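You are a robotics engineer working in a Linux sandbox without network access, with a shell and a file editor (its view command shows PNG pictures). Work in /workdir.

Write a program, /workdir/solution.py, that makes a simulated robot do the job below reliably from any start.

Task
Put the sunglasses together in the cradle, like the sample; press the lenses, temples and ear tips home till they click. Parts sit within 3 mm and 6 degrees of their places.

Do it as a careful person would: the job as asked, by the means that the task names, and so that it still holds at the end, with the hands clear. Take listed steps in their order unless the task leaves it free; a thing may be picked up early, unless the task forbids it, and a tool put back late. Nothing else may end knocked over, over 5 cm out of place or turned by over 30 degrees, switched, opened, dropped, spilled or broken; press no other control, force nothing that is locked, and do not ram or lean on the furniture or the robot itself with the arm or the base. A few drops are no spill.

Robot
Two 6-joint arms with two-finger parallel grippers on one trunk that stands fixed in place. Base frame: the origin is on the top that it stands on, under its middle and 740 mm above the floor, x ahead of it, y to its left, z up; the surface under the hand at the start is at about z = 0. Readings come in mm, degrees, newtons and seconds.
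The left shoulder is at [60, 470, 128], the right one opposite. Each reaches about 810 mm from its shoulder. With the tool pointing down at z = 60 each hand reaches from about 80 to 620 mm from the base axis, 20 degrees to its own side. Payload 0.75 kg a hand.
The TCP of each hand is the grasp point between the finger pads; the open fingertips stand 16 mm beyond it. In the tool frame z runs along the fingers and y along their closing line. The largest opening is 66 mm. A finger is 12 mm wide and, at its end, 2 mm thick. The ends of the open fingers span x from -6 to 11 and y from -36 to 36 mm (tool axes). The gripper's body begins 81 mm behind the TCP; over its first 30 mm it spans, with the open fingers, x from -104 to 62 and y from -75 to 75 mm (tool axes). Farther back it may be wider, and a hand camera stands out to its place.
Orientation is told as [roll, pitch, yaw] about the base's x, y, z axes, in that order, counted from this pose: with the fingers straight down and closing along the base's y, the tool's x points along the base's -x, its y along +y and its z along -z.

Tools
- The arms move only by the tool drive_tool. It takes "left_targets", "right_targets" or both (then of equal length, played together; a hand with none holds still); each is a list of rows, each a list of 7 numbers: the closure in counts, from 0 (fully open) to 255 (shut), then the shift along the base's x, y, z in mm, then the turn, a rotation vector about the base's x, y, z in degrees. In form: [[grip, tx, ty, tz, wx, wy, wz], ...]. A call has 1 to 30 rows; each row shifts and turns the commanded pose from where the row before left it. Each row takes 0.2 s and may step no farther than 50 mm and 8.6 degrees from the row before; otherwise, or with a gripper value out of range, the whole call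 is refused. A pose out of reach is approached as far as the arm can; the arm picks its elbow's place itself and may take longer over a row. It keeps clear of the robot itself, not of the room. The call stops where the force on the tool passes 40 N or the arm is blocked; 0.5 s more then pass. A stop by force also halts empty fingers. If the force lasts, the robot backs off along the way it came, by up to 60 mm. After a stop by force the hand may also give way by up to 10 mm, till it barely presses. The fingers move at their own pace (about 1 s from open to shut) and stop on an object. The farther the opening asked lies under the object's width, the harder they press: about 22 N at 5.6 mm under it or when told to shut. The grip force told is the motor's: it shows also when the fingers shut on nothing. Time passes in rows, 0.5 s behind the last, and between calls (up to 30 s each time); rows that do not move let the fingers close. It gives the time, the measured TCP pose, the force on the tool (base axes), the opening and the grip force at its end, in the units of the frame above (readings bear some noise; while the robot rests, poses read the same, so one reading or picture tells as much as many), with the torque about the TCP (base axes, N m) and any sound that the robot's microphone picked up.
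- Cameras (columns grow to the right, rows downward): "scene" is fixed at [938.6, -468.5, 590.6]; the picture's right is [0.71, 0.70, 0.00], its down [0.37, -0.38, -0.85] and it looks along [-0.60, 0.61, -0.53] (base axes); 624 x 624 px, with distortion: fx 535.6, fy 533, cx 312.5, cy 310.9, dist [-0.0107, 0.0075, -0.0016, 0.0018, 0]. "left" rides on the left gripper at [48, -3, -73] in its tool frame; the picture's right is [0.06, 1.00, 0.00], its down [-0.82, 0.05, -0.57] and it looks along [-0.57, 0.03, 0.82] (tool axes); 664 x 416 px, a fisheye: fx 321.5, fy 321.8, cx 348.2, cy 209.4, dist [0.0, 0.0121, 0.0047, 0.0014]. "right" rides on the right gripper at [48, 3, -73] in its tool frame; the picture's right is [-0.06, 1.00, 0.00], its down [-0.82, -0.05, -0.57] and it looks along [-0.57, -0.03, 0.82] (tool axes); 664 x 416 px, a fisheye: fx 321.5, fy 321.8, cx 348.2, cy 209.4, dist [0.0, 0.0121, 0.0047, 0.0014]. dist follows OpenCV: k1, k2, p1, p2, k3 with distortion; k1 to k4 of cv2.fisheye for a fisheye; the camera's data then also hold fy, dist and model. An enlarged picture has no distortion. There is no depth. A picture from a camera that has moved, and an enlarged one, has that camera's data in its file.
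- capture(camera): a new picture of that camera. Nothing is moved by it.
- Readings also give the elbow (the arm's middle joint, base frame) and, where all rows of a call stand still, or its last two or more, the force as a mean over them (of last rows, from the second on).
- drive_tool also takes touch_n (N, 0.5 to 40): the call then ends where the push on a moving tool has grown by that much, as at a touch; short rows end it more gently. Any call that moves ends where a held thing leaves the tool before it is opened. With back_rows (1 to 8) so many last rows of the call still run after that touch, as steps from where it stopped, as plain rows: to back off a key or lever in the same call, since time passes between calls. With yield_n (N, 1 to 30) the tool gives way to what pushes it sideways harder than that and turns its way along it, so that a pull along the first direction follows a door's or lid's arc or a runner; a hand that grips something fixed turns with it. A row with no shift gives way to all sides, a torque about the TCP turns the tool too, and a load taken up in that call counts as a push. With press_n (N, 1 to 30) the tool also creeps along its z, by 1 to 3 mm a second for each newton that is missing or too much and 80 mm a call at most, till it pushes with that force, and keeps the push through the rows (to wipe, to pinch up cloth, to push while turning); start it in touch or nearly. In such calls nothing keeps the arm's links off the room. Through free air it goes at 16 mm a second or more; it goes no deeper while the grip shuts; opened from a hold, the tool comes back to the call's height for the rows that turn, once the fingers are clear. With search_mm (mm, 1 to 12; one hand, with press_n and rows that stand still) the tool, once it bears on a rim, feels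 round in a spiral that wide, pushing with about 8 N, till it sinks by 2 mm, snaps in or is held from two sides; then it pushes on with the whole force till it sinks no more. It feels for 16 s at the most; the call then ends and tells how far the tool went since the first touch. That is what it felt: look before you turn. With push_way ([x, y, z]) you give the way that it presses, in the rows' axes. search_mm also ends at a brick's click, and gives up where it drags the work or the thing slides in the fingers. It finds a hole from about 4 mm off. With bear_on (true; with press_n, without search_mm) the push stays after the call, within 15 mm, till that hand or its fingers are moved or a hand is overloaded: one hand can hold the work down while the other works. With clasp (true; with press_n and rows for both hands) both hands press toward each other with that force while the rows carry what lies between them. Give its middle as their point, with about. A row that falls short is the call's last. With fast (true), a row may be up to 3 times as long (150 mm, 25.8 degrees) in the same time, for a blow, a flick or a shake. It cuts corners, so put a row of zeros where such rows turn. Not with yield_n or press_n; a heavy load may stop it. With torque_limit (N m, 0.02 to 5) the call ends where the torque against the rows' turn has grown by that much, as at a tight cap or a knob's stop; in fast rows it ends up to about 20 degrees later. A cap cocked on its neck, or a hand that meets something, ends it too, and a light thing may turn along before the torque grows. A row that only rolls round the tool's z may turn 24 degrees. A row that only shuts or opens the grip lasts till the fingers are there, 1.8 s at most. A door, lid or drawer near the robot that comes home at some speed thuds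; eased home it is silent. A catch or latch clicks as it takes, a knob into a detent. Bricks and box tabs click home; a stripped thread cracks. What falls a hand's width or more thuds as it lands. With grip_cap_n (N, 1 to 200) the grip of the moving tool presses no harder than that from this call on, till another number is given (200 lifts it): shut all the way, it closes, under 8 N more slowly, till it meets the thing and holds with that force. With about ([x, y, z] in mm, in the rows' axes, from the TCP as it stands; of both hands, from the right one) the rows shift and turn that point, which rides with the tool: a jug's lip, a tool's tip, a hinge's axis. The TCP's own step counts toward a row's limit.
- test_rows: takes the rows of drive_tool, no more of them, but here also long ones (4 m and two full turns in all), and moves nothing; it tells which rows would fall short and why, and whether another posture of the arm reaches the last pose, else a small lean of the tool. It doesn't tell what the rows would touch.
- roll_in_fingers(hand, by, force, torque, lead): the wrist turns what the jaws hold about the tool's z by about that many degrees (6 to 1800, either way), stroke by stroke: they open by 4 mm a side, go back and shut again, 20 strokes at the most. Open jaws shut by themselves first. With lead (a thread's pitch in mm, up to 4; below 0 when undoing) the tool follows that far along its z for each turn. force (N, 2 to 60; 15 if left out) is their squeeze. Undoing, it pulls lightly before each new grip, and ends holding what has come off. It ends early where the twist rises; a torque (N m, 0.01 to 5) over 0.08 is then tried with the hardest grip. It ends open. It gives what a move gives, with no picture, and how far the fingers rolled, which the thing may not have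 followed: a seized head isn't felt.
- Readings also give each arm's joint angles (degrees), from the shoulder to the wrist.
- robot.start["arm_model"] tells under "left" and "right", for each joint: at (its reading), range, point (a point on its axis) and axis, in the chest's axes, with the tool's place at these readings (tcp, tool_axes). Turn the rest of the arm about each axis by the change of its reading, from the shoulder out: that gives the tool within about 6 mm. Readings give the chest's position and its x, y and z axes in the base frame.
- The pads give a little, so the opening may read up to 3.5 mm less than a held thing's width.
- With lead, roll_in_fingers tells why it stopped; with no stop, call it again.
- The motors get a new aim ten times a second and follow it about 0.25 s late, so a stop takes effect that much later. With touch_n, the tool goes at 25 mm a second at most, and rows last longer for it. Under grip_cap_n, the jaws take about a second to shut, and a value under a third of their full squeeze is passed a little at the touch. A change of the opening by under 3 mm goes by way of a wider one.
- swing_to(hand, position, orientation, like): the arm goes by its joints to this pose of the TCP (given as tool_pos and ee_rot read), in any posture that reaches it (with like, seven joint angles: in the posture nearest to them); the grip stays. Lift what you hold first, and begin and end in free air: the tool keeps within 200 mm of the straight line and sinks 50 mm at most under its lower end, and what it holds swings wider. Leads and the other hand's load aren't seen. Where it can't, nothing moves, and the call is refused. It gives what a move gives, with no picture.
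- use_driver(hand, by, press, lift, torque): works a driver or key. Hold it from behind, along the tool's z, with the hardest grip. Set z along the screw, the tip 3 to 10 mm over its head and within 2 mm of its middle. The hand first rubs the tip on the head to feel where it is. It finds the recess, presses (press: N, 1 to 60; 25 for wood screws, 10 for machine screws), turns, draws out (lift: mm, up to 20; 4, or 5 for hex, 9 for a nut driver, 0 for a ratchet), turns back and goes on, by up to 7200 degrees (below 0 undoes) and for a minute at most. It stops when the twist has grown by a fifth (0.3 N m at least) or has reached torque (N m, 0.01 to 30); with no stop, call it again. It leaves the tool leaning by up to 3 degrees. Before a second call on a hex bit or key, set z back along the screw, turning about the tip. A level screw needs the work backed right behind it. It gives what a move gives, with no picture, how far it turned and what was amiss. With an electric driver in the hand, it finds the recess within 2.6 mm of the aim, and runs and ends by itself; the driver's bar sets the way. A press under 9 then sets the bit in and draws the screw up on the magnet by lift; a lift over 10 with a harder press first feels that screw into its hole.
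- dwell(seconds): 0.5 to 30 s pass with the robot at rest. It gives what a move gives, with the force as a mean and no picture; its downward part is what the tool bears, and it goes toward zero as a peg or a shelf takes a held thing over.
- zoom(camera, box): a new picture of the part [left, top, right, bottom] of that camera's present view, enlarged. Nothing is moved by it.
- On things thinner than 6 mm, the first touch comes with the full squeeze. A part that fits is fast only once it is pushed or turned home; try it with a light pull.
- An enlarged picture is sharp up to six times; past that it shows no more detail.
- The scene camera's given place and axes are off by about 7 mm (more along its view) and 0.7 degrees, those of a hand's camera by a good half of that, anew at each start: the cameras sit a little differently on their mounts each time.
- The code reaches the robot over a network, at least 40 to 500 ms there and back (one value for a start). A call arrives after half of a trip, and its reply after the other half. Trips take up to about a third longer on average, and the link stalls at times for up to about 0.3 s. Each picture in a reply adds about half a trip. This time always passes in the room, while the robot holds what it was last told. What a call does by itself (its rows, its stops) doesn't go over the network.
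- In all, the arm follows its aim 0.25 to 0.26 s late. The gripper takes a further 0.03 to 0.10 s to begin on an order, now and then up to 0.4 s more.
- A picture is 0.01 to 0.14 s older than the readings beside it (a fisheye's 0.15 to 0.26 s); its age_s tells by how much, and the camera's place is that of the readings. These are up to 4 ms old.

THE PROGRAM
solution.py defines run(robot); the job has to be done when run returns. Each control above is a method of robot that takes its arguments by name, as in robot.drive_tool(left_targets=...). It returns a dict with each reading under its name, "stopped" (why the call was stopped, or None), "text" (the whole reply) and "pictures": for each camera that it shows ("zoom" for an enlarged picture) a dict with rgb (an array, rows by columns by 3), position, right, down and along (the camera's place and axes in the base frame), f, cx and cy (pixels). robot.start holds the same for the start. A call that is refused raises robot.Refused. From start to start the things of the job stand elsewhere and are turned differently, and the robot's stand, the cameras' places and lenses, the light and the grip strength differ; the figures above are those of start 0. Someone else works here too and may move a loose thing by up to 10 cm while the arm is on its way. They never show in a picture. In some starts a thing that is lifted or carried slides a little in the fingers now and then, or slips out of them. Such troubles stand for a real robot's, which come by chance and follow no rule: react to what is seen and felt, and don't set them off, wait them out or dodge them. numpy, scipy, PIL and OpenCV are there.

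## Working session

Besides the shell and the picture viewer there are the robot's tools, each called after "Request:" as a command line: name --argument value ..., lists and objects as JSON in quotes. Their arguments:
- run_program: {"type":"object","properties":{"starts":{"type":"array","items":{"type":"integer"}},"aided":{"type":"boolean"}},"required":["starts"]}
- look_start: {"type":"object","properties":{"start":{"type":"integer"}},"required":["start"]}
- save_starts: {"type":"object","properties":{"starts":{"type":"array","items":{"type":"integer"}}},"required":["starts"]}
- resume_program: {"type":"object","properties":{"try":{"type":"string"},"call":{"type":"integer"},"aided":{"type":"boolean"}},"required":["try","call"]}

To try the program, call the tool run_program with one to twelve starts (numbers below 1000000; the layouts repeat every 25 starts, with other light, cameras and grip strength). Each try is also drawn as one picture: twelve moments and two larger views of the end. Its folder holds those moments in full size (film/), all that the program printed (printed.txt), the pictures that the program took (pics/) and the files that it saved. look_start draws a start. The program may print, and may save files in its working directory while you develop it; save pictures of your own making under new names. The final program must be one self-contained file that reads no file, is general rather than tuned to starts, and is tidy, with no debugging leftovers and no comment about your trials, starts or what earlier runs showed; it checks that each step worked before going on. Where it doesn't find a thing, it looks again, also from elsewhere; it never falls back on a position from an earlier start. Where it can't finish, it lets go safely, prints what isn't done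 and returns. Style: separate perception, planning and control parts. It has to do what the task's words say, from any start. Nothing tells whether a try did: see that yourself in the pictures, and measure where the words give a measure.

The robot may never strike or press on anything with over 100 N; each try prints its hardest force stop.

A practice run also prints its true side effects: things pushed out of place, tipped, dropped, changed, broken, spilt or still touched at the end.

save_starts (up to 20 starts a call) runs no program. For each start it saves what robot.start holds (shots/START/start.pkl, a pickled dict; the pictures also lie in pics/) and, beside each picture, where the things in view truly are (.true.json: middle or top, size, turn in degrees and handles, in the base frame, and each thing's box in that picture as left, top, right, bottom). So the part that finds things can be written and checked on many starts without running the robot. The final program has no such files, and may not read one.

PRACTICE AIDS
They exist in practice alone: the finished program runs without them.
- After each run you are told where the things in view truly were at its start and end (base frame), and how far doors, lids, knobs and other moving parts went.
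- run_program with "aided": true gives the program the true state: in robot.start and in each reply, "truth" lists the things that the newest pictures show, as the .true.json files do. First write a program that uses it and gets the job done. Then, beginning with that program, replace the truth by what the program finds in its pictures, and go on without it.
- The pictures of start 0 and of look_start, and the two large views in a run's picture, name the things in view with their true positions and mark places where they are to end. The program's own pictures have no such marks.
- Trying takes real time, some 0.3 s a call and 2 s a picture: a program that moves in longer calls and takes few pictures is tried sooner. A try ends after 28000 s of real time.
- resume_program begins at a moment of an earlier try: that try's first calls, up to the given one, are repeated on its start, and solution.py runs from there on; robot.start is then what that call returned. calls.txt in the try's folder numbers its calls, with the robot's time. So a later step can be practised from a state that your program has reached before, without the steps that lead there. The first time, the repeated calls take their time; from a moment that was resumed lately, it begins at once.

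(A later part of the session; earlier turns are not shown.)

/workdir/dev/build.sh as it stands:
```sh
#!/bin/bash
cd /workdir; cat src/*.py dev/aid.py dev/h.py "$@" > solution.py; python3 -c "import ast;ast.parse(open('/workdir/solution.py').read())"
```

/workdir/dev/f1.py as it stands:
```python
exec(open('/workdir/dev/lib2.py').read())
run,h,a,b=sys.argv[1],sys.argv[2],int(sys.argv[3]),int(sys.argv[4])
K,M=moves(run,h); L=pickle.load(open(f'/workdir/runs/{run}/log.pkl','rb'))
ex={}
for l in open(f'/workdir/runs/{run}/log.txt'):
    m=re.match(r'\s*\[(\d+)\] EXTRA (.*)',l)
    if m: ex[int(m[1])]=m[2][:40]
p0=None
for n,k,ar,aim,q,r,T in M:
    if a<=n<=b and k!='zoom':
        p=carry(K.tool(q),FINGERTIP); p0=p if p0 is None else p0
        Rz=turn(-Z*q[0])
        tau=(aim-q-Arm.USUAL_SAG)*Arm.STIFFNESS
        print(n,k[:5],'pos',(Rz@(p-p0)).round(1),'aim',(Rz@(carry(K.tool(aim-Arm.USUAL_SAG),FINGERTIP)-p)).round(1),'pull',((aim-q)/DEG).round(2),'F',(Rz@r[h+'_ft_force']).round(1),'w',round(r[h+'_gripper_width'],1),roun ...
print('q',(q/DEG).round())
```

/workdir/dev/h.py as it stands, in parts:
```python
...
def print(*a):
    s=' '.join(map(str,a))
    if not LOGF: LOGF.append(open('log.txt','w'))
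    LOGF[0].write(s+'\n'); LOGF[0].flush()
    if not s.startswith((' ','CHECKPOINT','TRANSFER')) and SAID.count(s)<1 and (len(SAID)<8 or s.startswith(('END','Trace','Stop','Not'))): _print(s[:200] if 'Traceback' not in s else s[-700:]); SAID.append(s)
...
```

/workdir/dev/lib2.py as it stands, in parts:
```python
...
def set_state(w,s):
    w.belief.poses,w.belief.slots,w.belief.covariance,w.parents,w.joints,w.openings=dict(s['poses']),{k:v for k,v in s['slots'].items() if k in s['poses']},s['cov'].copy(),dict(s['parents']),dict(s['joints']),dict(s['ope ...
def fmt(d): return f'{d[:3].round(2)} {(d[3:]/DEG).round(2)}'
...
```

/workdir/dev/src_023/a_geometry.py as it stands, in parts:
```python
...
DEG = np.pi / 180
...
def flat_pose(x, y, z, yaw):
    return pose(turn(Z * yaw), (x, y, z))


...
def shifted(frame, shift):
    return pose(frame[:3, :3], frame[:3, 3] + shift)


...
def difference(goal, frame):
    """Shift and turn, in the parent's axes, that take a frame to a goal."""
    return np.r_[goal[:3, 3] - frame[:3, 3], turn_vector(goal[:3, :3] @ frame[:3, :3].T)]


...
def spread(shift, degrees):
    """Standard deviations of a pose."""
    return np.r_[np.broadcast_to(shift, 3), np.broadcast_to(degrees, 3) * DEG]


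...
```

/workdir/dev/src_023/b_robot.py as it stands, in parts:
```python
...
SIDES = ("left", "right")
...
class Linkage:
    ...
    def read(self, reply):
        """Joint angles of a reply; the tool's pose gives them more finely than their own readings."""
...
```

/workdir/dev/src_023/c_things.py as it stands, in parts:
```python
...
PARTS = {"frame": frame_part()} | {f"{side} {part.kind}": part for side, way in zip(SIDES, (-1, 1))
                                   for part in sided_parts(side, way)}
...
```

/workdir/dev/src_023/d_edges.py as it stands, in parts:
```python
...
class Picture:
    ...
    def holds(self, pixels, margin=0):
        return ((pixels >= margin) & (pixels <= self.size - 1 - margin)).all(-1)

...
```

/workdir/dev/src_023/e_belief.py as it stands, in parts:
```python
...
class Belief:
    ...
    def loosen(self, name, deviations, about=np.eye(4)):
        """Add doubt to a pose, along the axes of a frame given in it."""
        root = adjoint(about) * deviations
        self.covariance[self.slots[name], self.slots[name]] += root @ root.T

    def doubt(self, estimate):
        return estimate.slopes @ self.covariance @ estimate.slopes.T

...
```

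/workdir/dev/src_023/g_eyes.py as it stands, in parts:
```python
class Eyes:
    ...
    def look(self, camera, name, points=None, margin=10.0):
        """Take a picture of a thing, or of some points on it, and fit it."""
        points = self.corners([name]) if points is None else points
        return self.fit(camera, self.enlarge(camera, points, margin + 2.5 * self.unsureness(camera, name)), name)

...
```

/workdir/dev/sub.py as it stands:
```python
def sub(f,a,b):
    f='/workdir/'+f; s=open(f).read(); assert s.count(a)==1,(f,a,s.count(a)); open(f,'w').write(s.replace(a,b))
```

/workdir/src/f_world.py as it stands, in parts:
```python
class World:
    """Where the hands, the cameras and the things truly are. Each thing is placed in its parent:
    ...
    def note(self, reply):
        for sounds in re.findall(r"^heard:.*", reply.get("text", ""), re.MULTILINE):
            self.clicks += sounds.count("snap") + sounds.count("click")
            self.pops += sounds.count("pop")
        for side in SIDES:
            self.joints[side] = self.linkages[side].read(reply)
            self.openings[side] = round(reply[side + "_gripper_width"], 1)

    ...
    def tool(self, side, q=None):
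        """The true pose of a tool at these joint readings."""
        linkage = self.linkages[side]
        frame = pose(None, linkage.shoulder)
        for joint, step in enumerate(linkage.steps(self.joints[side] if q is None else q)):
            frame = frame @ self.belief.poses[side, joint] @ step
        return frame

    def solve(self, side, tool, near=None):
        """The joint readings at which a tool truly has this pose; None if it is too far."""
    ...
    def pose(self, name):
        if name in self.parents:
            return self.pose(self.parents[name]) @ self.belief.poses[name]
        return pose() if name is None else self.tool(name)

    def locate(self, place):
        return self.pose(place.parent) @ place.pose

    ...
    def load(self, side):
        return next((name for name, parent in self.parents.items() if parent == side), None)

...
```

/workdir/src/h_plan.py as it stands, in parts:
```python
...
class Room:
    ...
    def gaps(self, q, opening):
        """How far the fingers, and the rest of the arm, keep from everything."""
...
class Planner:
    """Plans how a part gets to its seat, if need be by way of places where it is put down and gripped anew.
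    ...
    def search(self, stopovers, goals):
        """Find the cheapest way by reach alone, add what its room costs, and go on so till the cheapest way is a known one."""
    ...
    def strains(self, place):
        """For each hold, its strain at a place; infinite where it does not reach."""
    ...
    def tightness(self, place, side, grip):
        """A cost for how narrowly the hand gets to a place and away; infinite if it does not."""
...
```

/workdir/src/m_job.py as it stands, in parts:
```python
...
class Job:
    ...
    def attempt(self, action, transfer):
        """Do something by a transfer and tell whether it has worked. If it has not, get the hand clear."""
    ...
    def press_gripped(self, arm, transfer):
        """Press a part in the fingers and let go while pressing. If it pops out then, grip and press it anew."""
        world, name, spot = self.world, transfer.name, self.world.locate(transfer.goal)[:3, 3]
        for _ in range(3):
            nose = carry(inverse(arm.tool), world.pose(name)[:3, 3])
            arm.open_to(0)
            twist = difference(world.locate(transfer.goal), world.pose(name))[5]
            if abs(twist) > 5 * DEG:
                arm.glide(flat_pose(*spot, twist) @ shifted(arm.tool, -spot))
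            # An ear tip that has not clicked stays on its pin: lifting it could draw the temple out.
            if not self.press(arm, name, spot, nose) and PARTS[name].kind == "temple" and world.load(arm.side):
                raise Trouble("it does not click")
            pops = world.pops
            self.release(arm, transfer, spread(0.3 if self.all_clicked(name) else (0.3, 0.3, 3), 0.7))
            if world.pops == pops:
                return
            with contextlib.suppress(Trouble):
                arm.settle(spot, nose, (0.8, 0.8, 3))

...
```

View /tmp/m.jpg

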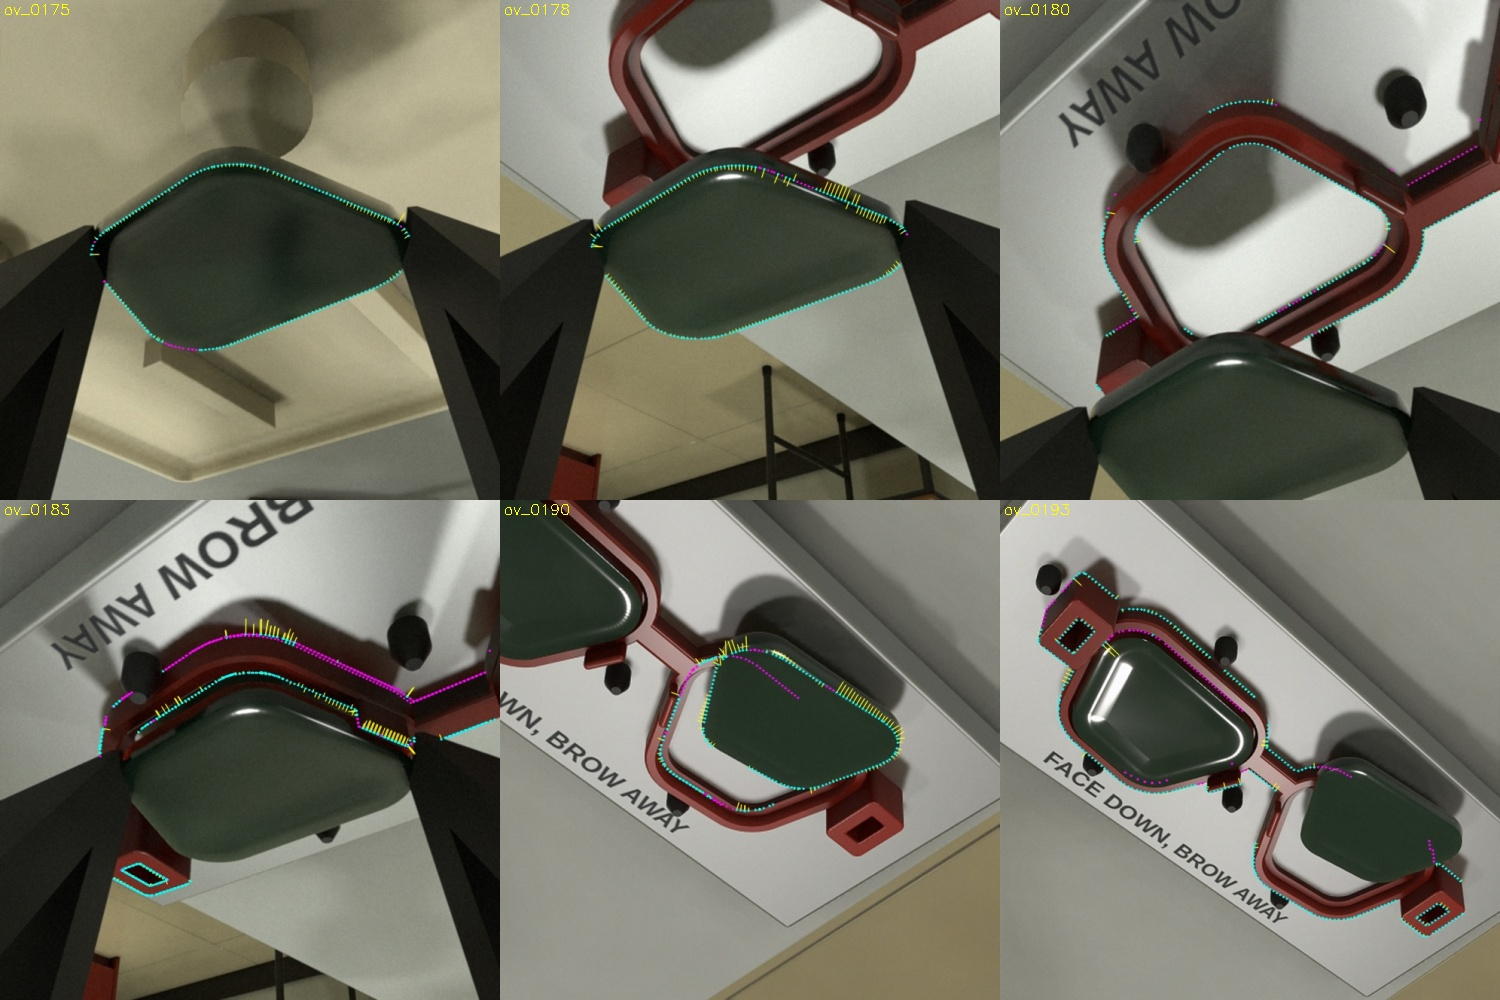

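```bash
cd /workdir && sed -i 's/Arm.USUAL_SAG/(9.5*K.jacobian(q,-HAND_LENGTH*Z)[2]\/Arm.STIFFNESS)/g' dev/f1.py; python3 dev/f1.py 024_start116 right 171 187;  sed -n '/TRANSFER left lens/,/TRANSFER right lens/p' runs/024_start111/log.txt | cut -c1-170 | head -50; cat > dev/p6.py <<'E'
exec(open('/workdir/dev/lib2.py').read())
L=pickle.load(open(f'/workdir/runs/{sys.argv[1]}/log.pkl','rb')); w=World(L['start']); set_state(w,[s for s in L['studies'] if s['n']==int(sys.argv[2])][0]['state']); n=sys.argv[3]
print(w.parents[n],fmt(difference(w.pose(n),w.locate(PARTS[n].seat))))
P=Planner(w,n); a,b=P.strains(P.origin),P.strains(P.part.seat); t=a+P.hold_costs
for i in np.argsort(t)[:int(sys.argv[4])]:
    s,g=P.holds[i]; T=w.pose(n)@g.tool
    if np.isfinite(t[i]):
        q=w.solve(s,shifted(T,1.5*Z))
        print(s,'w',round(g.width,1),'lean',round(np.arcsin(-g.tool[2,0])/DEG),'cost %.2f o %.2f g %.2f'%(g.cost,a[i],b[i]),'tight %.2f %.2f'%(P.tightness(P.origin,s,g),P.tightness(P.part.seat,s,g)),None if q is None else ((q/DEG).round(),np.round(P.rooms[s].gaps(q,g.width+5),1)))
E
python3 dev/p6.py 024_start116 193 "right lens" 14
```

```text
171 drive pos [0. 0. 0.] aim [-5.5  2.9 -2.3] pull [ 0.42 -0.91  0.26  0.12 -0.05  0.15] F [ 3.2 -1.   1.5] w 65.6 0 
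172 drive pos [-0.4  0.3 -0.3] aim [-5.1  2.6 -2. ] pull [ 0.38 -0.92  0.19  0.09 -0.03  0.14] F [ 4.2 -1.8  2. ] w 47.9 30 
173 drive pos [ 0.5  2.  27.2] aim [0.5 0.3 5.6] pull [ 0.12 -1.69 -0.69 -0.14  0.26  0.35] F [-0.7  0.  -3.7] w 47.9 30 
174 dwell pos [ 0.7  2.  27.5] aim [0.3 0.3 5.3] pull [ 0.12 -1.66 -0.65 -0.14  0.24  0.34] F [ 0.5 -1.1 -4. ] w 47.9 30 
176 drive pos [364.4 229.   43.4] aim [-0.5  6.1 -5.3] pull [ 0.66 -1.34  0.72 -0.33 -1.48  0.7 ] F [-12.6  -0.8  -0.7] w 47.7 30 
177 dwell pos [364.8 228.8  43.5] aim [-0.9  6.2 -5.4] pull [ 0.64 -1.39  0.83 -0.24 -1.47  0.67] F [-12.7  -1.6  -0.6] w 47.7 30 
179 dwell pos [365.  228.9  43.6] aim [-1.1  6.1 -5.5] pull [ 0.63 -1.42  0.9  -0.24 -1.49  0.67] F [-11.1  -0.5  -0.4] w 47.7 30 
181 drive pos [359.4 231.1  10.2] aim [-0.8  5.6  7.7] pull [ 0.44 -2.41  0.48  0.28 -0.78 -0.31] F [13.   0.2 -1.6] w 47.7 30 
182 dwell pos [359.2 231.1   9.9] aim [-0.5  5.5  8. ] pull [ 0.44 -2.38  0.35  0.28 -0.68 -0.31] F [12.8 -0.9 -1.8] w 47.7 30 
184 drive pos [359.3 232.2   9.8] aim [-0.2  1.4  3.4] pull [ 0.19 -1.74 -0.07 -0.21 -0.5   0.47] F [ 4.   0.6 -1.2] w 47.7 30 
185 drive pos [360.7 234.   18.4] aim [ 1.3 -1.  34.7] pull [ 0.04 -3.49 -2.73 -0.57  3.17  0.58] F [6.2 0.6 0.6] w 0.0 24 ['stopped in row 4 (right hand): the hel
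186 swing pos [360.9 234.3  17.4] aim [-0.4  2.1  4.4] pull [ 0.2  -1.82 -0.1  -0.   -0.38  0.03] F [ 9.7 -0.1 -0.7] w 0.0 24 
187 drive pos [-84.5  -2.1 257.4] aim [-3.3 -0.8 -1.6] pull [-0.19 -0.93 -0.    0.    0.16  0.52] F [5.6 0.3 2.2] w 0.0 24 
q [ 10. -10.  90.  -0. 110.  -0.]
TRANSFER left lens right 49.8 16 4.07 frame move
  [95] r sees left lens 0.97 n175 [-1.96  0.58 -0.85] [-0.1  0.1 -0. ] tr 2.19
  [99] r sees left lens 0.98 n237 [ 0.21 -0.35  0.17] [-0.1  0.  -0.1] tr 0.42
     settle [ 2.87  2.66 -7.47]
     settle [ 1.25  0.91 -0.26]
     settle [ 2.2   1.91 -5.06]
     settle [-0.23 -0.65 -0.18]
   crept [0.4 2.  0.3]
   width 47.8
  [105] r sees left lens 0.97 n203 [0.99 0.69 0.01] [0.1 0.2 0.8] tr 1.23
  [108] r load left lens True  | 1.00 | 1.00 2 [2.04 0.1  0.09] [-1.3 -1.8 -2.3] 47.8 sd 0.6
left lens: it has slid in the fingers
CHECKPOINT  110 t 131.5
TRANSFER left lens right 48.8 14 2.19 frame move
  [113] r load left lens True  | 1.00 | 0.99 2 [-0.02 -0.    0.06] [-0. -0. -0.] 47.8 sd 0.4
  [115] r sees frame 0.88 n256 [ 0.16 -0.22  0.12] [-0.  -0.3  0.2] tr 0.35
  [118] r sees frame 0.92 n235 [0.24 0.14 0.2 ] [ 0.1 -0.2  0.1] tr 0.35
     settle [-0.82 -0.52 -7.25]
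     settle [ 0.25  0.35 -1.36]
     settle [-0.37 -0.43 -0.06]
   lower (0, 0) [1.41 1.68 3.16]
     settle [-2.14 -2.26 -0.77]
     settle [-0.43 -0.73  2.62]
     settle [-0.19 -0.44  2.93]
     settle [0.47 0.39 1.72]
     settle [-0.01 -0.05  1.53]
   lower (0, 0) [0.29 0.53 4.06]
   lower (0, 0) [1.8  1.79 4.44]
   lower (0, 0) [-0.32  0.16  1.36]
     settle [  2.06  -1.77 -16.01]
     settle [1.91 2.63 2.36]
     settle [ 0.21  1.14 -0.48]
   press 2 [-0.55 -1.85  1.78]
  [136] EXTRA ['heard: snap'] None
   press 4 [-0.79 -2.61  0.78]
  [142] r sees frame 0.88 n262 [-0.39  0.75  0.3 ] [-0.   0.2  0. ] tr 0.73
CHECKPOINT  142 t 162.7
TRANSFER right lens right 49.8 12 3.73 frame move
frame [ 0.14  0.89 -3.6 ] [-2.14  0.4   1.14]
left w 37.2 lean 12 cost 0.25 o 0.21 g 1.09 tight 0.94 0.47 (array([-51.,  50.,  48.,   6.,  71., -55.]), array([-0.4, 84.8]))
left w 37.2 lean -8 cost 0.19 o 0.31 g 1.77 tight inf 0.41 (array([-50.,  52.,  45.,   3.,  75., 127.]), array([-0.6, 97.8]))
left w 37.2 lean 8 cost 0.11 o 0.43 g 3.02 tight 0.89 0.47 (array([-50.,  53.,  42.,   3.,  76., -52.]), array([-0.4, 89.5]))
left w 37.2 lean -12 cost 0.37 o 0.18 g 0.84 tight inf 0.41 (array([-51.,  49.,  51.,   7.,  69., 125.]), array([-0.6, 89.6]))
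left w 37.2 lean 16 cost 0.44 o 0.14 g 0.63 tight 0.94 0.48 (array([-52.,  48.,  53.,  10.,  66., -57.]), array([-0.4, 79.7]))
left w 37.2 lean -16 cost 0.60 o 0.13 g 0.57 tight inf 0.41 (array([-53.,  47.,  55.,  11.,  65., 122.]), array([-0.6, 81.1]))
left w 37.2 lean 20 cost 0.69 o 0.12 g 0.50 tight 0.98 0.52 (array([-53.,  46.,  58.,  15.,  62., -61.]), array([-0.4, 37.2]))
left w 37.2 lean -4 cost 0.07 o 0.79 g 7.91 tight 1.00 inf (array([-49.,  55.,  38.,  -0.,  80., 129.]), array([-0.5, 91.3]))
left w 37.2 lean -20 cost 0.89 o 0.12 g 0.48 tight inf 0.43 (array([-54.,  45.,  60.,  15.,  61., 118.]), array([-0.5, 51. ]))
left w 37.2 lean 24 cost 1.00 o 0.12 g 0.47 tight 1.00 0.54 (array([-55.,  44.,  62.,  19.,  58., -65.]), array([-0.4, 31.8]))
left w 37.2 lean -24 cost 1.24 o 0.13 g 0.48 tight inf 0.44 (array([-55.,  44.,  63.,  20.,  57., 114.]), array([-0.5, 44.5]))
left w 47.7 lean 8 cost 1.31 o 0.24 g 1.35 tight inf inf (array([-47.,  51.,  47.,  -4.,  71.,   3.]), array([-2.1, 87.2]))
left w 47.7 lean 12 cost 1.45 o 0.11 g 0.47 tight inf inf (array([-47.,  47.,  55.,  -4.,  63.,   3.]), array([-1.7, 82.3]))
left w 37.2 lean 4 cost 0.03 o 1.62 g inf tight inf inf (array([-49.,  57.,  34.,  -0.,  82., -50.]), array([-0.3, 84.3]))
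```

```bash
cd /workdir && for f in runs/*/log.txt; do awk -v f=$f '/TRANSFER/{t=$0} /left the tool/{print substr(f,6,14), t, "|", substr($0,1,50)}' $f; done | cut -c1-170; echo; for f in runs/*/log.txt; do awk -v f=$f '/TRANSFER/{t=$0} /has slid|has slipped/{print substr(f,6,14), t, "|", p} {p=$0}' $f; done | cut -c1-220 | tail -22; ls runs | wc -l
```

```text
021_start7/log TRANSFER right temple left 11.9 -20 3.21 frame |   [264] EXTRA ['stopped in row 1 (left hand): the 
021_start7/log TRANSFER right temple left 11.9 -20 3.21 frame | right temple: the left arm stopped: stopped in row
022_start111/l TRANSFER left temple left 8.9 86 14.83 None move |   [1321] EXTRA ['stopped in row 1 (left hand): the
022_start111/l TRANSFER left temple left 8.9 86 14.83 None move | left temple: the left arm stopped: stopped in row 
022_start111/l TRANSFER left temple left 12.8 45 12.4 temple tray move |   [1812] EXTRA ['stopped in row 7 (left hand): the
022_start111/l TRANSFER left temple left 12.8 45 12.4 temple tray move | left temple: the left arm stopped: stopped in row 
022_start121/l TRANSFER right temple left 12.8 -80 16.49 None move |   [333] EXTRA ['heard: thud', 'stopped in row 9 (l
022_start121/l TRANSFER right temple left 12.8 -80 16.49 None move | right temple: the left arm stopped: stopped in row
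022_start7/log TRANSFER frame left 16.7 0 1.92 cradle move |   [77] EXTRA ['stopped in row 1 (left hand): the h
024_start116/l TRANSFER right lens right 49.8 20 4.16 frame move |   [185] EXTRA ['stopped in row 4 (right hand): the

022_start118/l TRANSFER right temple left 5.5 0 2.41 frame move |   [199] l load right temple True 0.62 0.75 40 [0.93 0.08 2.99] [  0.4 -34.1   0.5] 4.0
022_start118/l TRANSFER right temple left 5.0 -34 6.4 temple tray move |   [204] l load right temple True 0.20 0.86 41 [-1.94  0.07 -3.01] [ 0.1 33.8 -1.2] 4.0
022_start121/l TRANSFER right temple left 6.3 54 2.29 frame move |   [257] l load right temple True 0.72 0.91 42 [ 1.55 -0.21 12.15] [ 2.2 77.   1.3] 5.3
022_start121/l TRANSFER right temple left 12.2 51 10.36 temple tray move |   [561] l load right temple True 0.90 0.90 1 [-0.46 -0.01 -0.17] [-0.1 -2.4 -0.1] 11.2
022_start121/l TRANSFER right temple left 12.2 44 10.21 temple tray move |   [683] l load right temple True 0.87 0.87 1 [-0.66 -0.02 -0.25] [-0.  -3.2 -0.1] 11.2
022_start121/l TRANSFER right temple left 12.2 36 10.02 temple tray move |   [704] l load right temple True 0.80 0.80 1 [-2.   -0.05 -0.62] [  0.4 -11.3  -0.2] 11.2
022_start121/l TRANSFER right temple left 12.2 25 7.76 temple tray move |   [709] l load right temple True 0.68 0.89 33 [ 9.29 -0.68 19.25] [  1.8 -40.3   1.2] 11.2
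022_start121/l TRANSFER right temple left 12.2 -15 7.54 temple tray move |   [714] l load right temple True 0.67 0.67 18 [-2.85  0.46 -0.34] [-1.  19.9  0.7] 11.2
022_start121/l TRANSFER right temple left 12.2 5 7.42 temple tray move |   [719] l load right temple True 0.47 0.65 30 [-11.14   0.04  -8.27] [-0.7 20.9 -2.2] 11.2
022_start121/l TRANSFER right temple left 12.2 25 7.76 temple tray move |   [724] l load right temple True 0.70 0.97 27 [-1.54 -0.11 10.61] [  0.5 -53.3   0.6] 11.2
022_start121/l TRANSFER right temple left 12.2 -28 7.83 temple tray move |   [729] l load right temple True 0.62 0.87 33 [5.68 0.26 4.24] [-0.4 16.7 -0.1] 11.2
022_start121/l TRANSFER right temple left 12.2 -11 7.47 temple tray move |   [734] l load right temple True 0.49 0.68 18 [-15.29  -2.13  29.35] [0.6 2.  0.5] 11.2
022_start121/l TRANSFER right temple left 12.2 -9 7.43 temple tray move |   [739] l load right temple True 0.53 0.68 29 [-10.37  -1.39  19.84] [-0.2  3.1 -0.2] 11.2
022_start121/l TRANSFER right temple left 11.9 -50 11.32 temple tray move |   [814] l load right temple True 0.73 0.77 37 [-4.14 -1.5   3.52] [-4.9 -5.4  2.6] 11.8
022_start121/l TRANSFER right temple left 12.8 -55 9.2 temple tray move |   [819] l load right temple True 0.68 0.81 35 [-1.06 -0.39 -0.4 ] [10.3 -0.8 -8.3] 11.8
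022_start121/l TRANSFER right temple left 12.6 -56 9.68 temple tray move |   [877] l load right temple True 0.63 0.89 15 [-4.57  0.27 -4.69] [ -6.7 -21.2   3.4] 11.0
022_start121/l TRANSFER right temple left 12.8 -65 16.39 None move |   [931] l load right temple True 0.97 0.97 1 [-1.53 -0.04  0.63] [-0.5 -6.2 -0.1] 11.4
022_start121/l TRANSFER right temple left 12.8 -45 11.03 temple tray move |   [963] l load right temple True 0.63 0.94 4 [ 2.23 -0.31  4.59] [0.2 4.4 0. ] 11.6
022_start7/log TRANSFER frame left 16.7 0 1.92 cradle move |   [76] l sees frame 0.33! n75 [ -1.92  -0.29 -15.05] [-0.2 11.9 -0. ] tr 27.20
022_start7/log TRANSFER right lens left 36.5 -24 1.46 None move |   [513] l load right lens True 0.65 0.73 22 [-0.95 -0.57 -1.55] [-0.6 12.  -0.4] 35.5
023_start111/l TRANSFER frame right 12.8 12 3.3 cradle move |   [78] r load frame True  | 0.97 | 0.97 2 [ 0.45 -0.03  3.5 ] [0.3 6.6 0.1] 11.7 sd 0.5
024_start111/l TRANSFER left lens right 49.8 16 4.07 frame move |   [108] r load left lens True  | 1.00 | 1.00 2 [2.04 0.1  0.09] [-1.3 -1.8 -2.3] 47.8 sd 0.6
60
```

```bash
cd /workdir && ls runs/024_start107 | grep -v "ov_\|ck_"; cat > dev/t9.py <<'E'
exec(open('/workdir/dev/lib2.py').read())
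for d in sorted(glob.glob(f'/workdir/runs/{sys.argv[1]}*')):
    L=pickle.load(open(d+'/log.pkl','rb')); w=World(L['start'])
    snaps=[int(m[1]) for l in open(d+'/log.txt') if (m:=re.match(r'\s*\[(\d+)\] EXTRA.*snap',l))]
    R={n:r for n,k,a,r in L['log'] if 'left_tool_pos' in r}
    for n in snaps:
        S=[s for s in L['studies'] if s['n']>n and 'prior' in s]; B=[s for s in L['studies'] if s['n']<n][-1]
        set_state(w,B['state'])
        for h in SIDES:
            p=w.load(h)
            if p and PARTS[p].kind==sys.argv[2]:
                e0=difference(w.pose(p),w.locate(PARTS[p].seat)); w.note(R[n]); e=difference(w.pose(p),w.locate(PARTS[p].seat))
                after=[l.strip() for l in open(d+'/log.txt') if S and l.startswith(f'  [{S[0]["n"]}]')]
                print(d[-12:],n,p,'hover',(e0[3:]/DEG).round(1),'snap',fmt(e),'|',after[0][-60:] if after else '')
E
python3 dev/t9.py 02[34] "ear tip"; sed -n '/TRANSFER right ear tip/,/TRANSFER left ear/p' runs/024_start111/log.txt | cut -c1-170 | head -50;
```

```text
calls.txt
film
film.png
log.pkl
log.txt
pics
printed.txt
solution.py
023_start109 289 right ear tip hover [-0.6  0.4 -0.2] snap [0.12 0.99 5.29] [-0.59  0.17  0.08] | r tip 1.00 n210 [ 0.48 -0.41  0.06] [-0.2  0.3  1. ] tr 0.71
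023_start109 290 right ear tip hover [-0.6  0.4 -0.2] snap [0.22 0.69 0.11] [-0.49  0.09  0.12] | r tip 1.00 n210 [ 0.48 -0.41  0.06] [-0.2  0.3  1. ] tr 0.71
023_start109 323 left ear tip hover [ 0.  -0.2 -0. ] snap [0.5  1.24 1.59] [-0.09 -0.14 -0.43] | r tip 0.96 n190 [ 0.41 -0.79  0.08] [-0.2  0.2 -0.7] tr 0.89
023_start111 306 right ear tip hover [1.  0.9 0.4] snap [0.1  0.22 0.54] [0.5  0.58 0.62] | r tip 1.00 n202 [-1.01  1.17 -0.49] [-0.2 -0.4 -0.5] tr 1.47
023_start113 308 right ear tip hover [0.3 0.6 0.1] snap [0.45 0.32 5.54] [0.87 0.9  0.75] |  ear tip 0.99 n207 [0.14 0.34 0.03] [ 0.1 -0.   1. ] tr 0.49
023_start113 310 right ear tip hover [0.3 0.6 0.1] snap [0.04 1.01 0.11] [1.43 0.4  0.59] |  ear tip 0.99 n207 [0.14 0.34 0.03] [ 0.1 -0.   1. ] tr 0.49
023_start113 341 left ear tip hover [ 0.8  0.3 -0.2] snap [-0.13 -0.02  0.2 ] [ 0.25  0.04 -0.39] | r tip 0.96 n203 [ 0.23 -0.22 -0.01] [-0.1  0.   0.4] tr 0.32
023_start121 282 right ear tip hover [ 0.6  0.5 -0.3] snap [-0.01  0.1   0.09] [-0.64  0.21 -0.35] | r tip 1.00 n206 [ 0.07 -0.49 -0.02] [-0.3  0.3 -0.2] tr 0.33
023_start121 319 left ear tip hover [ 0.4  0.6 -0.2] snap [ 0.59 -0.52  0.16] [-0.89 -0.4  -0.22] | r tip 1.00 n196 [ 0.11 -1.31 -0.43] [-0.5 -0.  -0.2] tr 0.73
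024_start107 333 left ear tip hover [0.3 0.3 0.1] snap [ 0.21 -0.53 -0.05] [-0.14 -0.29 -0.1 ] | r tip 0.88 n187 [ 0.44 -0.16 -0.03] [ 0.1 -0.5 -0.1] tr 0.45
024_start107 368 right ear tip hover [ 0.4  0.3 -0.6] snap [-0.15  0.36  0.24] [-0.21  0.41 -0.24] | r tip 0.99 n217 [ 0.44 -0.03 -0.05] [-0.3  0.3  1.2] tr 0.53
024_start111 322 right ear tip hover [0.1 0.1 0.3] snap [ 0.23 -1.02 -0.11] [-0.34  0.23 -0.27] |  ear tip 0.69 n211 [0.15 0.7  0.56] [ 0.4 -0.1 -0.6] tr 0.73
024_start111 356 left ear tip hover [0.3 0.2 0.1] snap [-0.44  1.14  6.46] [1.07 0.72 0.24] | r tip 0.95 n219 [ 0.43 -0.71 -0.06] [-0.1 -0.4  0.1] tr 0.59
024_start111 358 left ear tip hover [0.3 0.2 0.1] snap [-0.55  2.28  0.41] [1.63 0.9  0.2 ] | r tip 0.95 n219 [ 0.43 -0.71 -0.06] [-0.1 -0.4  0.1] tr 0.59
024_start117 336 right ear tip hover [-0.   0.1 -0.4] snap [-0.23 -0.47  0.74] [0.06 0.14 0.06] |  ear tip 1.00 n206 [0.12 0.16 0.28] [ 0.  -0.1  0.5] tr 0.31
024_start117 370 left ear tip hover [ 0.  -0.2  0. ] snap [-0.36  0.88  0.05] [ 0.33 -0.08  0.01] | r tip 1.00 n178 [ 0.44  0.26 -0.18] [-0.7 -0.2 -0. ] tr 0.90
TRANSFER right ear tip left 10 35 2.44 right temple move
  [295] l sees right ear tip 1.00 n152 [-0.15  0.74 -0.65] [ 0.1  0.3 -0.1] tr 0.94
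  [299] l sees right ear tip 0.99 n184 [-0.29  0.19  0.05] [ 0.   0.2 -0. ] tr 0.29
     settle [-0.32 -3.63 -7.13]
     settle [-0.31  0.4  -0.42]
     settle [-1.14 -2.35 -4.51]
     settle [-1.41 -0.3  -0.88]
     settle [ 0.24  0.37 -0.26]
   crept [-0.1 -1.1  0.6]
   width 9.2
  [306] l sees right ear tip 0.98 n87 [-0.21 -0.67  0.28] [-2.3 -0.5 -0.3] tr 1.64
  [311] l load right ear tip True 0.76/0.95 | 0.93 0.84 | 0.94 0.60 6 [ 0.24 -0.04 -0.19] [1.  0.1 0. ] 9.0 sd 0.4
  [313] l sees right temple 0.85 n91 [-0.25  0.02  0.04] [-0.   0.1  0. ] tr 0.08
  [316] l sees right temple 0.73 n132 [ 0.04 -0.27 -0.14] [-0.2  0.1 -0. ] tr 0.23
     settle [ 0.72 -1.63 -3.46]
     settle [0.45 0.33 0.17]
   lower (0, 0) [ 0.21 -0.93 14.65]
   lower (0, 0) [ 0.79 -2.29 14.91]
   lower (0, 0) [ 0.67 -2.24 13.63]
   press 2 [ 0.19 -2.86  4.83]
  [322] EXTRA ['heard: snap'] None
   press 4 [ 0.31 -1.08 -0.06]
  [326] l sees right ear tip 0.69 n211 [0.15 0.7  0.56] [ 0.4 -0.1 -0.6] tr 0.73
  [326] l sees right ear tip 0.80 n209 [-0.94  0.65 -0.33] [ 0.3  0.2 -6.2] tr 0.95
  [326] l sees right ear tip 0.84 n207 [-1.95  0.6  -1.18] [ 0.3 -0.3 -6.7] tr 1.00
CHECKPOINT  326 t 368.3
TRANSFER left ear tip left 10 45 3.36 left temple move
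```

```bash
cd /workdir && python3 - <<'E'
exec(open('dev/sub.py').read())
sub('src/m_job.py','if abs(twist) > 5 * DEG:','if abs(twist) > 2.5 * DEG:')
E
cat > /tmp/x.py <<'E'
CK='/workdir/runs/024_start111/ck_326.pkl'
def main(j):
    w=j.world; n='right ear tip'
    print('yaw',fmt(difference(w.pose(n),w.locate(PARTS[n].seat))))
    j.attempt(j.press_again,Planner(w,n).search([],[PARTS[n].seat]))
    w.belief.loosen(n,PARTS[n].play); j.eyes.look('left',n)
    print('yaw',fmt(difference(w.pose(n),w.locate(PARTS[n].seat))))
E
dev/build.sh /tmp/x.py
```

```text
(no output)
```

Request:
resume_program --try "024_start111" --call 326

```text
start 111: the program ran to its end; ended at 392 s after 19 calls; force stops 0; side effects: none; picture: runs/025_start111/film.png
truly, at the start (base frame, mm): frame cradle middle [454.0, -22.0, 11.0], turned 146.0 degrees; sunglasses frame middle [363.0, -313.0, 19.0], turned -73.0 degrees; left tinted lens middle [432.0, -337.0, 19.0], turned 104.0 degrees; right tinted lens middle [453.0, -423.0, 19.0], turned 104.0 degrees; left temple middle [352.0, 194.0, 62.0], turned 73.0 degrees; right temple middle [374.0, 269.0, 62.0], turned 73.0 degrees; ear tip middle [440.0, 167.0, 41.0], turned 73.0 degrees; ear tip middle [463.0, 244.0, 41.0], turned 73.0 degrees; job tray middle [406.0, 219.0, 14.0], turned 73.0 degrees; mounted sample middle [158.0, 61.0, 90.0], turned 124.0 degrees; job tray middle [399.0, -391.0, 8.0], turned 104.0 degrees
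truly, at the end (base frame, mm): frame cradle middle [454.0, -22.0, 11.0], turned 146.0 degrees; sunglasses frame middle [453.0, -22.0, 21.0], turned 148.0 degrees; left tinted lens middle [483.0, -40.0, 19.0], turned 147.0 degrees; right tinted lens middle [424.0, -3.0, 19.0], turned 147.0 degrees; left temple middle [505.0, -67.0, 71.0], turned 147.0 degrees; right temple middle [391.0, 6.0, 71.0], turned 148.0 degrees; ear tip middle [442.0, 166.0, 41.0], turned 73.0 degrees; ear tip middle [397.0, 10.0, 134.0], turned 142.0 degrees; mounted sample middle [158.0, 61.0, 90.0], turned 124.0 degrees; job tray middle [409.0, 218.0, 14.0], turned 73.0 degrees; face cloth middle [242.0, 708.0, 19.0], its own corners [[196.0, 809.0, 3.0], [189.0, 672.0, 6.0], [279.0, 580.0, 3.0], [319.0, 760.0, 4.0]], 32% lying open; job tray middle [399.0, -391.0, 8.0], turned 104.0 degrees
yaw [-0.03 -0.08  0.18] [-0.2  0.3 -0.4]
yaw [-0.02  0.01  0.29] [ 0.2  0.4 -1.3]
END mounted 6 clicks 5 pops 0 calls 345 real 38 cpu 2
```

```bash
cd /workdir && cat runs/025_start111/log.txt | cut -c1-150; cat > /tmp/x.py <<'E'
CK='/workdir/runs/024_start111/ck_326.pkl'
def main(j):
    w=j.world; n='right ear tip'
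    def measure():
        w.belief.loosen(n,spread(0,(0,0,10)))
        for c in ('scene','left'):
            j.eyes.look(c,n); print('yaw',c,fmt(difference(w.pose(n),w.locate(PARTS[n].seat))),np.sqrt(w.belief.doubt(w.belief[n])[5,5])/DEG)
    measure()
    w.belief.poses[n]=PARTS[n].seat.pose@flat_pose(0,0,0,-5.5*DEG)
    j.attempt(j.press_again,Planner(w,n).search([],[PARTS[n].seat]))
    measure()
E
dev/build.sh /tmp/x.py
```

```text
yaw [-0.03 -0.08  0.18] [-0.2  0.3 -0.4]
TRANSFER right ear tip right 10 27 1.98 right temple press_again
  [331] r sees right ear tip 0.98 n160 [-0.86 -0.84 -0.24] [ 0.2 -1.2 -3.7] tr 3.09
  [335] r sees right ear tip 0.99 n208 [-0.26 -0.41  0.11] [-0.2  0.1 -0.7] tr 0.44
     settle [ 2.43  4.1  -8.26]
     settle [0.79 0.56 1.05]
     settle [ 2.1   2.37 -3.42]
     settle [ 0.55  0.3  -0.43]
   press 2 [0.79 1.65 0.52]
  [343] r sees right ear tip 0.99 n194 [ 0.52 -0.83 -0.21] [-0.3 -0.6 -2.5] tr 0.77
  [345] l sees right ear tip 0.56 n75 [-0.48  0.05  0.33] [ 0.4  0.1 -0.2] tr 0.55
yaw [-0.02  0.01  0.29] [ 0.2  0.4 -1.3]
END mounted 6 clicks 5 pops 0 calls 345 real 38 cpu 2
```

Request:
resume_program --try "024_start111" --call 326

```text
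start 111: the program ran to its end; ended at 399 s after 27 calls; force stops 0; side effects: none; picture: runs/026_start111/film.png
truly, at the start (base frame, mm): frame cradle middle [454.0, -22.0, 11.0], turned 146.0 degrees; sunglasses frame middle [363.0, -313.0, 19.0], turned -73.0 degrees; left tinted lens middle [432.0, -337.0, 19.0], turned 104.0 degrees; right tinted lens middle [453.0, -423.0, 19.0], turned 104.0 degrees; left temple middle [352.0, 194.0, 62.0], turned 73.0 degrees; right temple middle [374.0, 269.0, 62.0], turned 73.0 degrees; ear tip middle [440.0, 167.0, 41.0], turned 73.0 degrees; ear tip middle [463.0, 244.0, 41.0], turned 73.0 degrees; job tray middle [406.0, 219.0, 14.0], turned 73.0 degrees; mounted sample middle [158.0, 61.0, 90.0], turned 124.0 degrees; job tray middle [399.0, -391.0, 8.0], turned 104.0 degrees
truly, at the end (base frame, mm): frame cradle middle [454.0, -22.0, 11.0], turned 146.0 degrees; sunglasses frame middle [454.0, -22.0, 21.0], turned 148.0 degrees; left tinted lens middle [484.0, -41.0, 19.0], turned 148.0 degrees; right tinted lens middle [425.0, -4.0, 19.0], turned 147.0 degrees; left temple middle [506.0, -67.0, 71.0], turned 147.0 degrees; right temple middle [391.0, 5.0, 71.0], turned 148.0 degrees; ear tip middle [442.0, 166.0, 41.0], turned 73.0 degrees; ear tip middle [397.0, 10.0, 134.0], turned 148.0 degrees; mounted sample middle [158.0, 61.0, 90.0], turned 124.0 degrees; job tray middle [409.0, 218.0, 14.0], turned 73.0 degrees; face cloth middle [242.0, 708.0, 19.0], its own corners [[196.0, 809.0, 3.0], [189.0, 672.0, 6.0], [279.0, 580.0, 3.0], [319.0, 760.0, 4.0]], 32% lying open; job tray middle [399.0, -391.0, 8.0], turned 104.0 degrees
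yaw scene [ 0.01 -0.09  0.04] [-0.1  0.7 -5.6] 2.383067713193089
yaw left [ 0.04 -0.11  0.03] [-0.2  0.6 -5.5] 1.0622807565950283
yaw scene [ 0.06 -0.   -0.13] [-0.1  0.4 -0.6] 2.193262355950438
yaw left [ 0.06 -0.01 -0.13] [-0.1  0.4 -0.5] 2.022159527635154
END mounted 6 clicks 5 pops 0 calls 353 real 55 cpu 1
```

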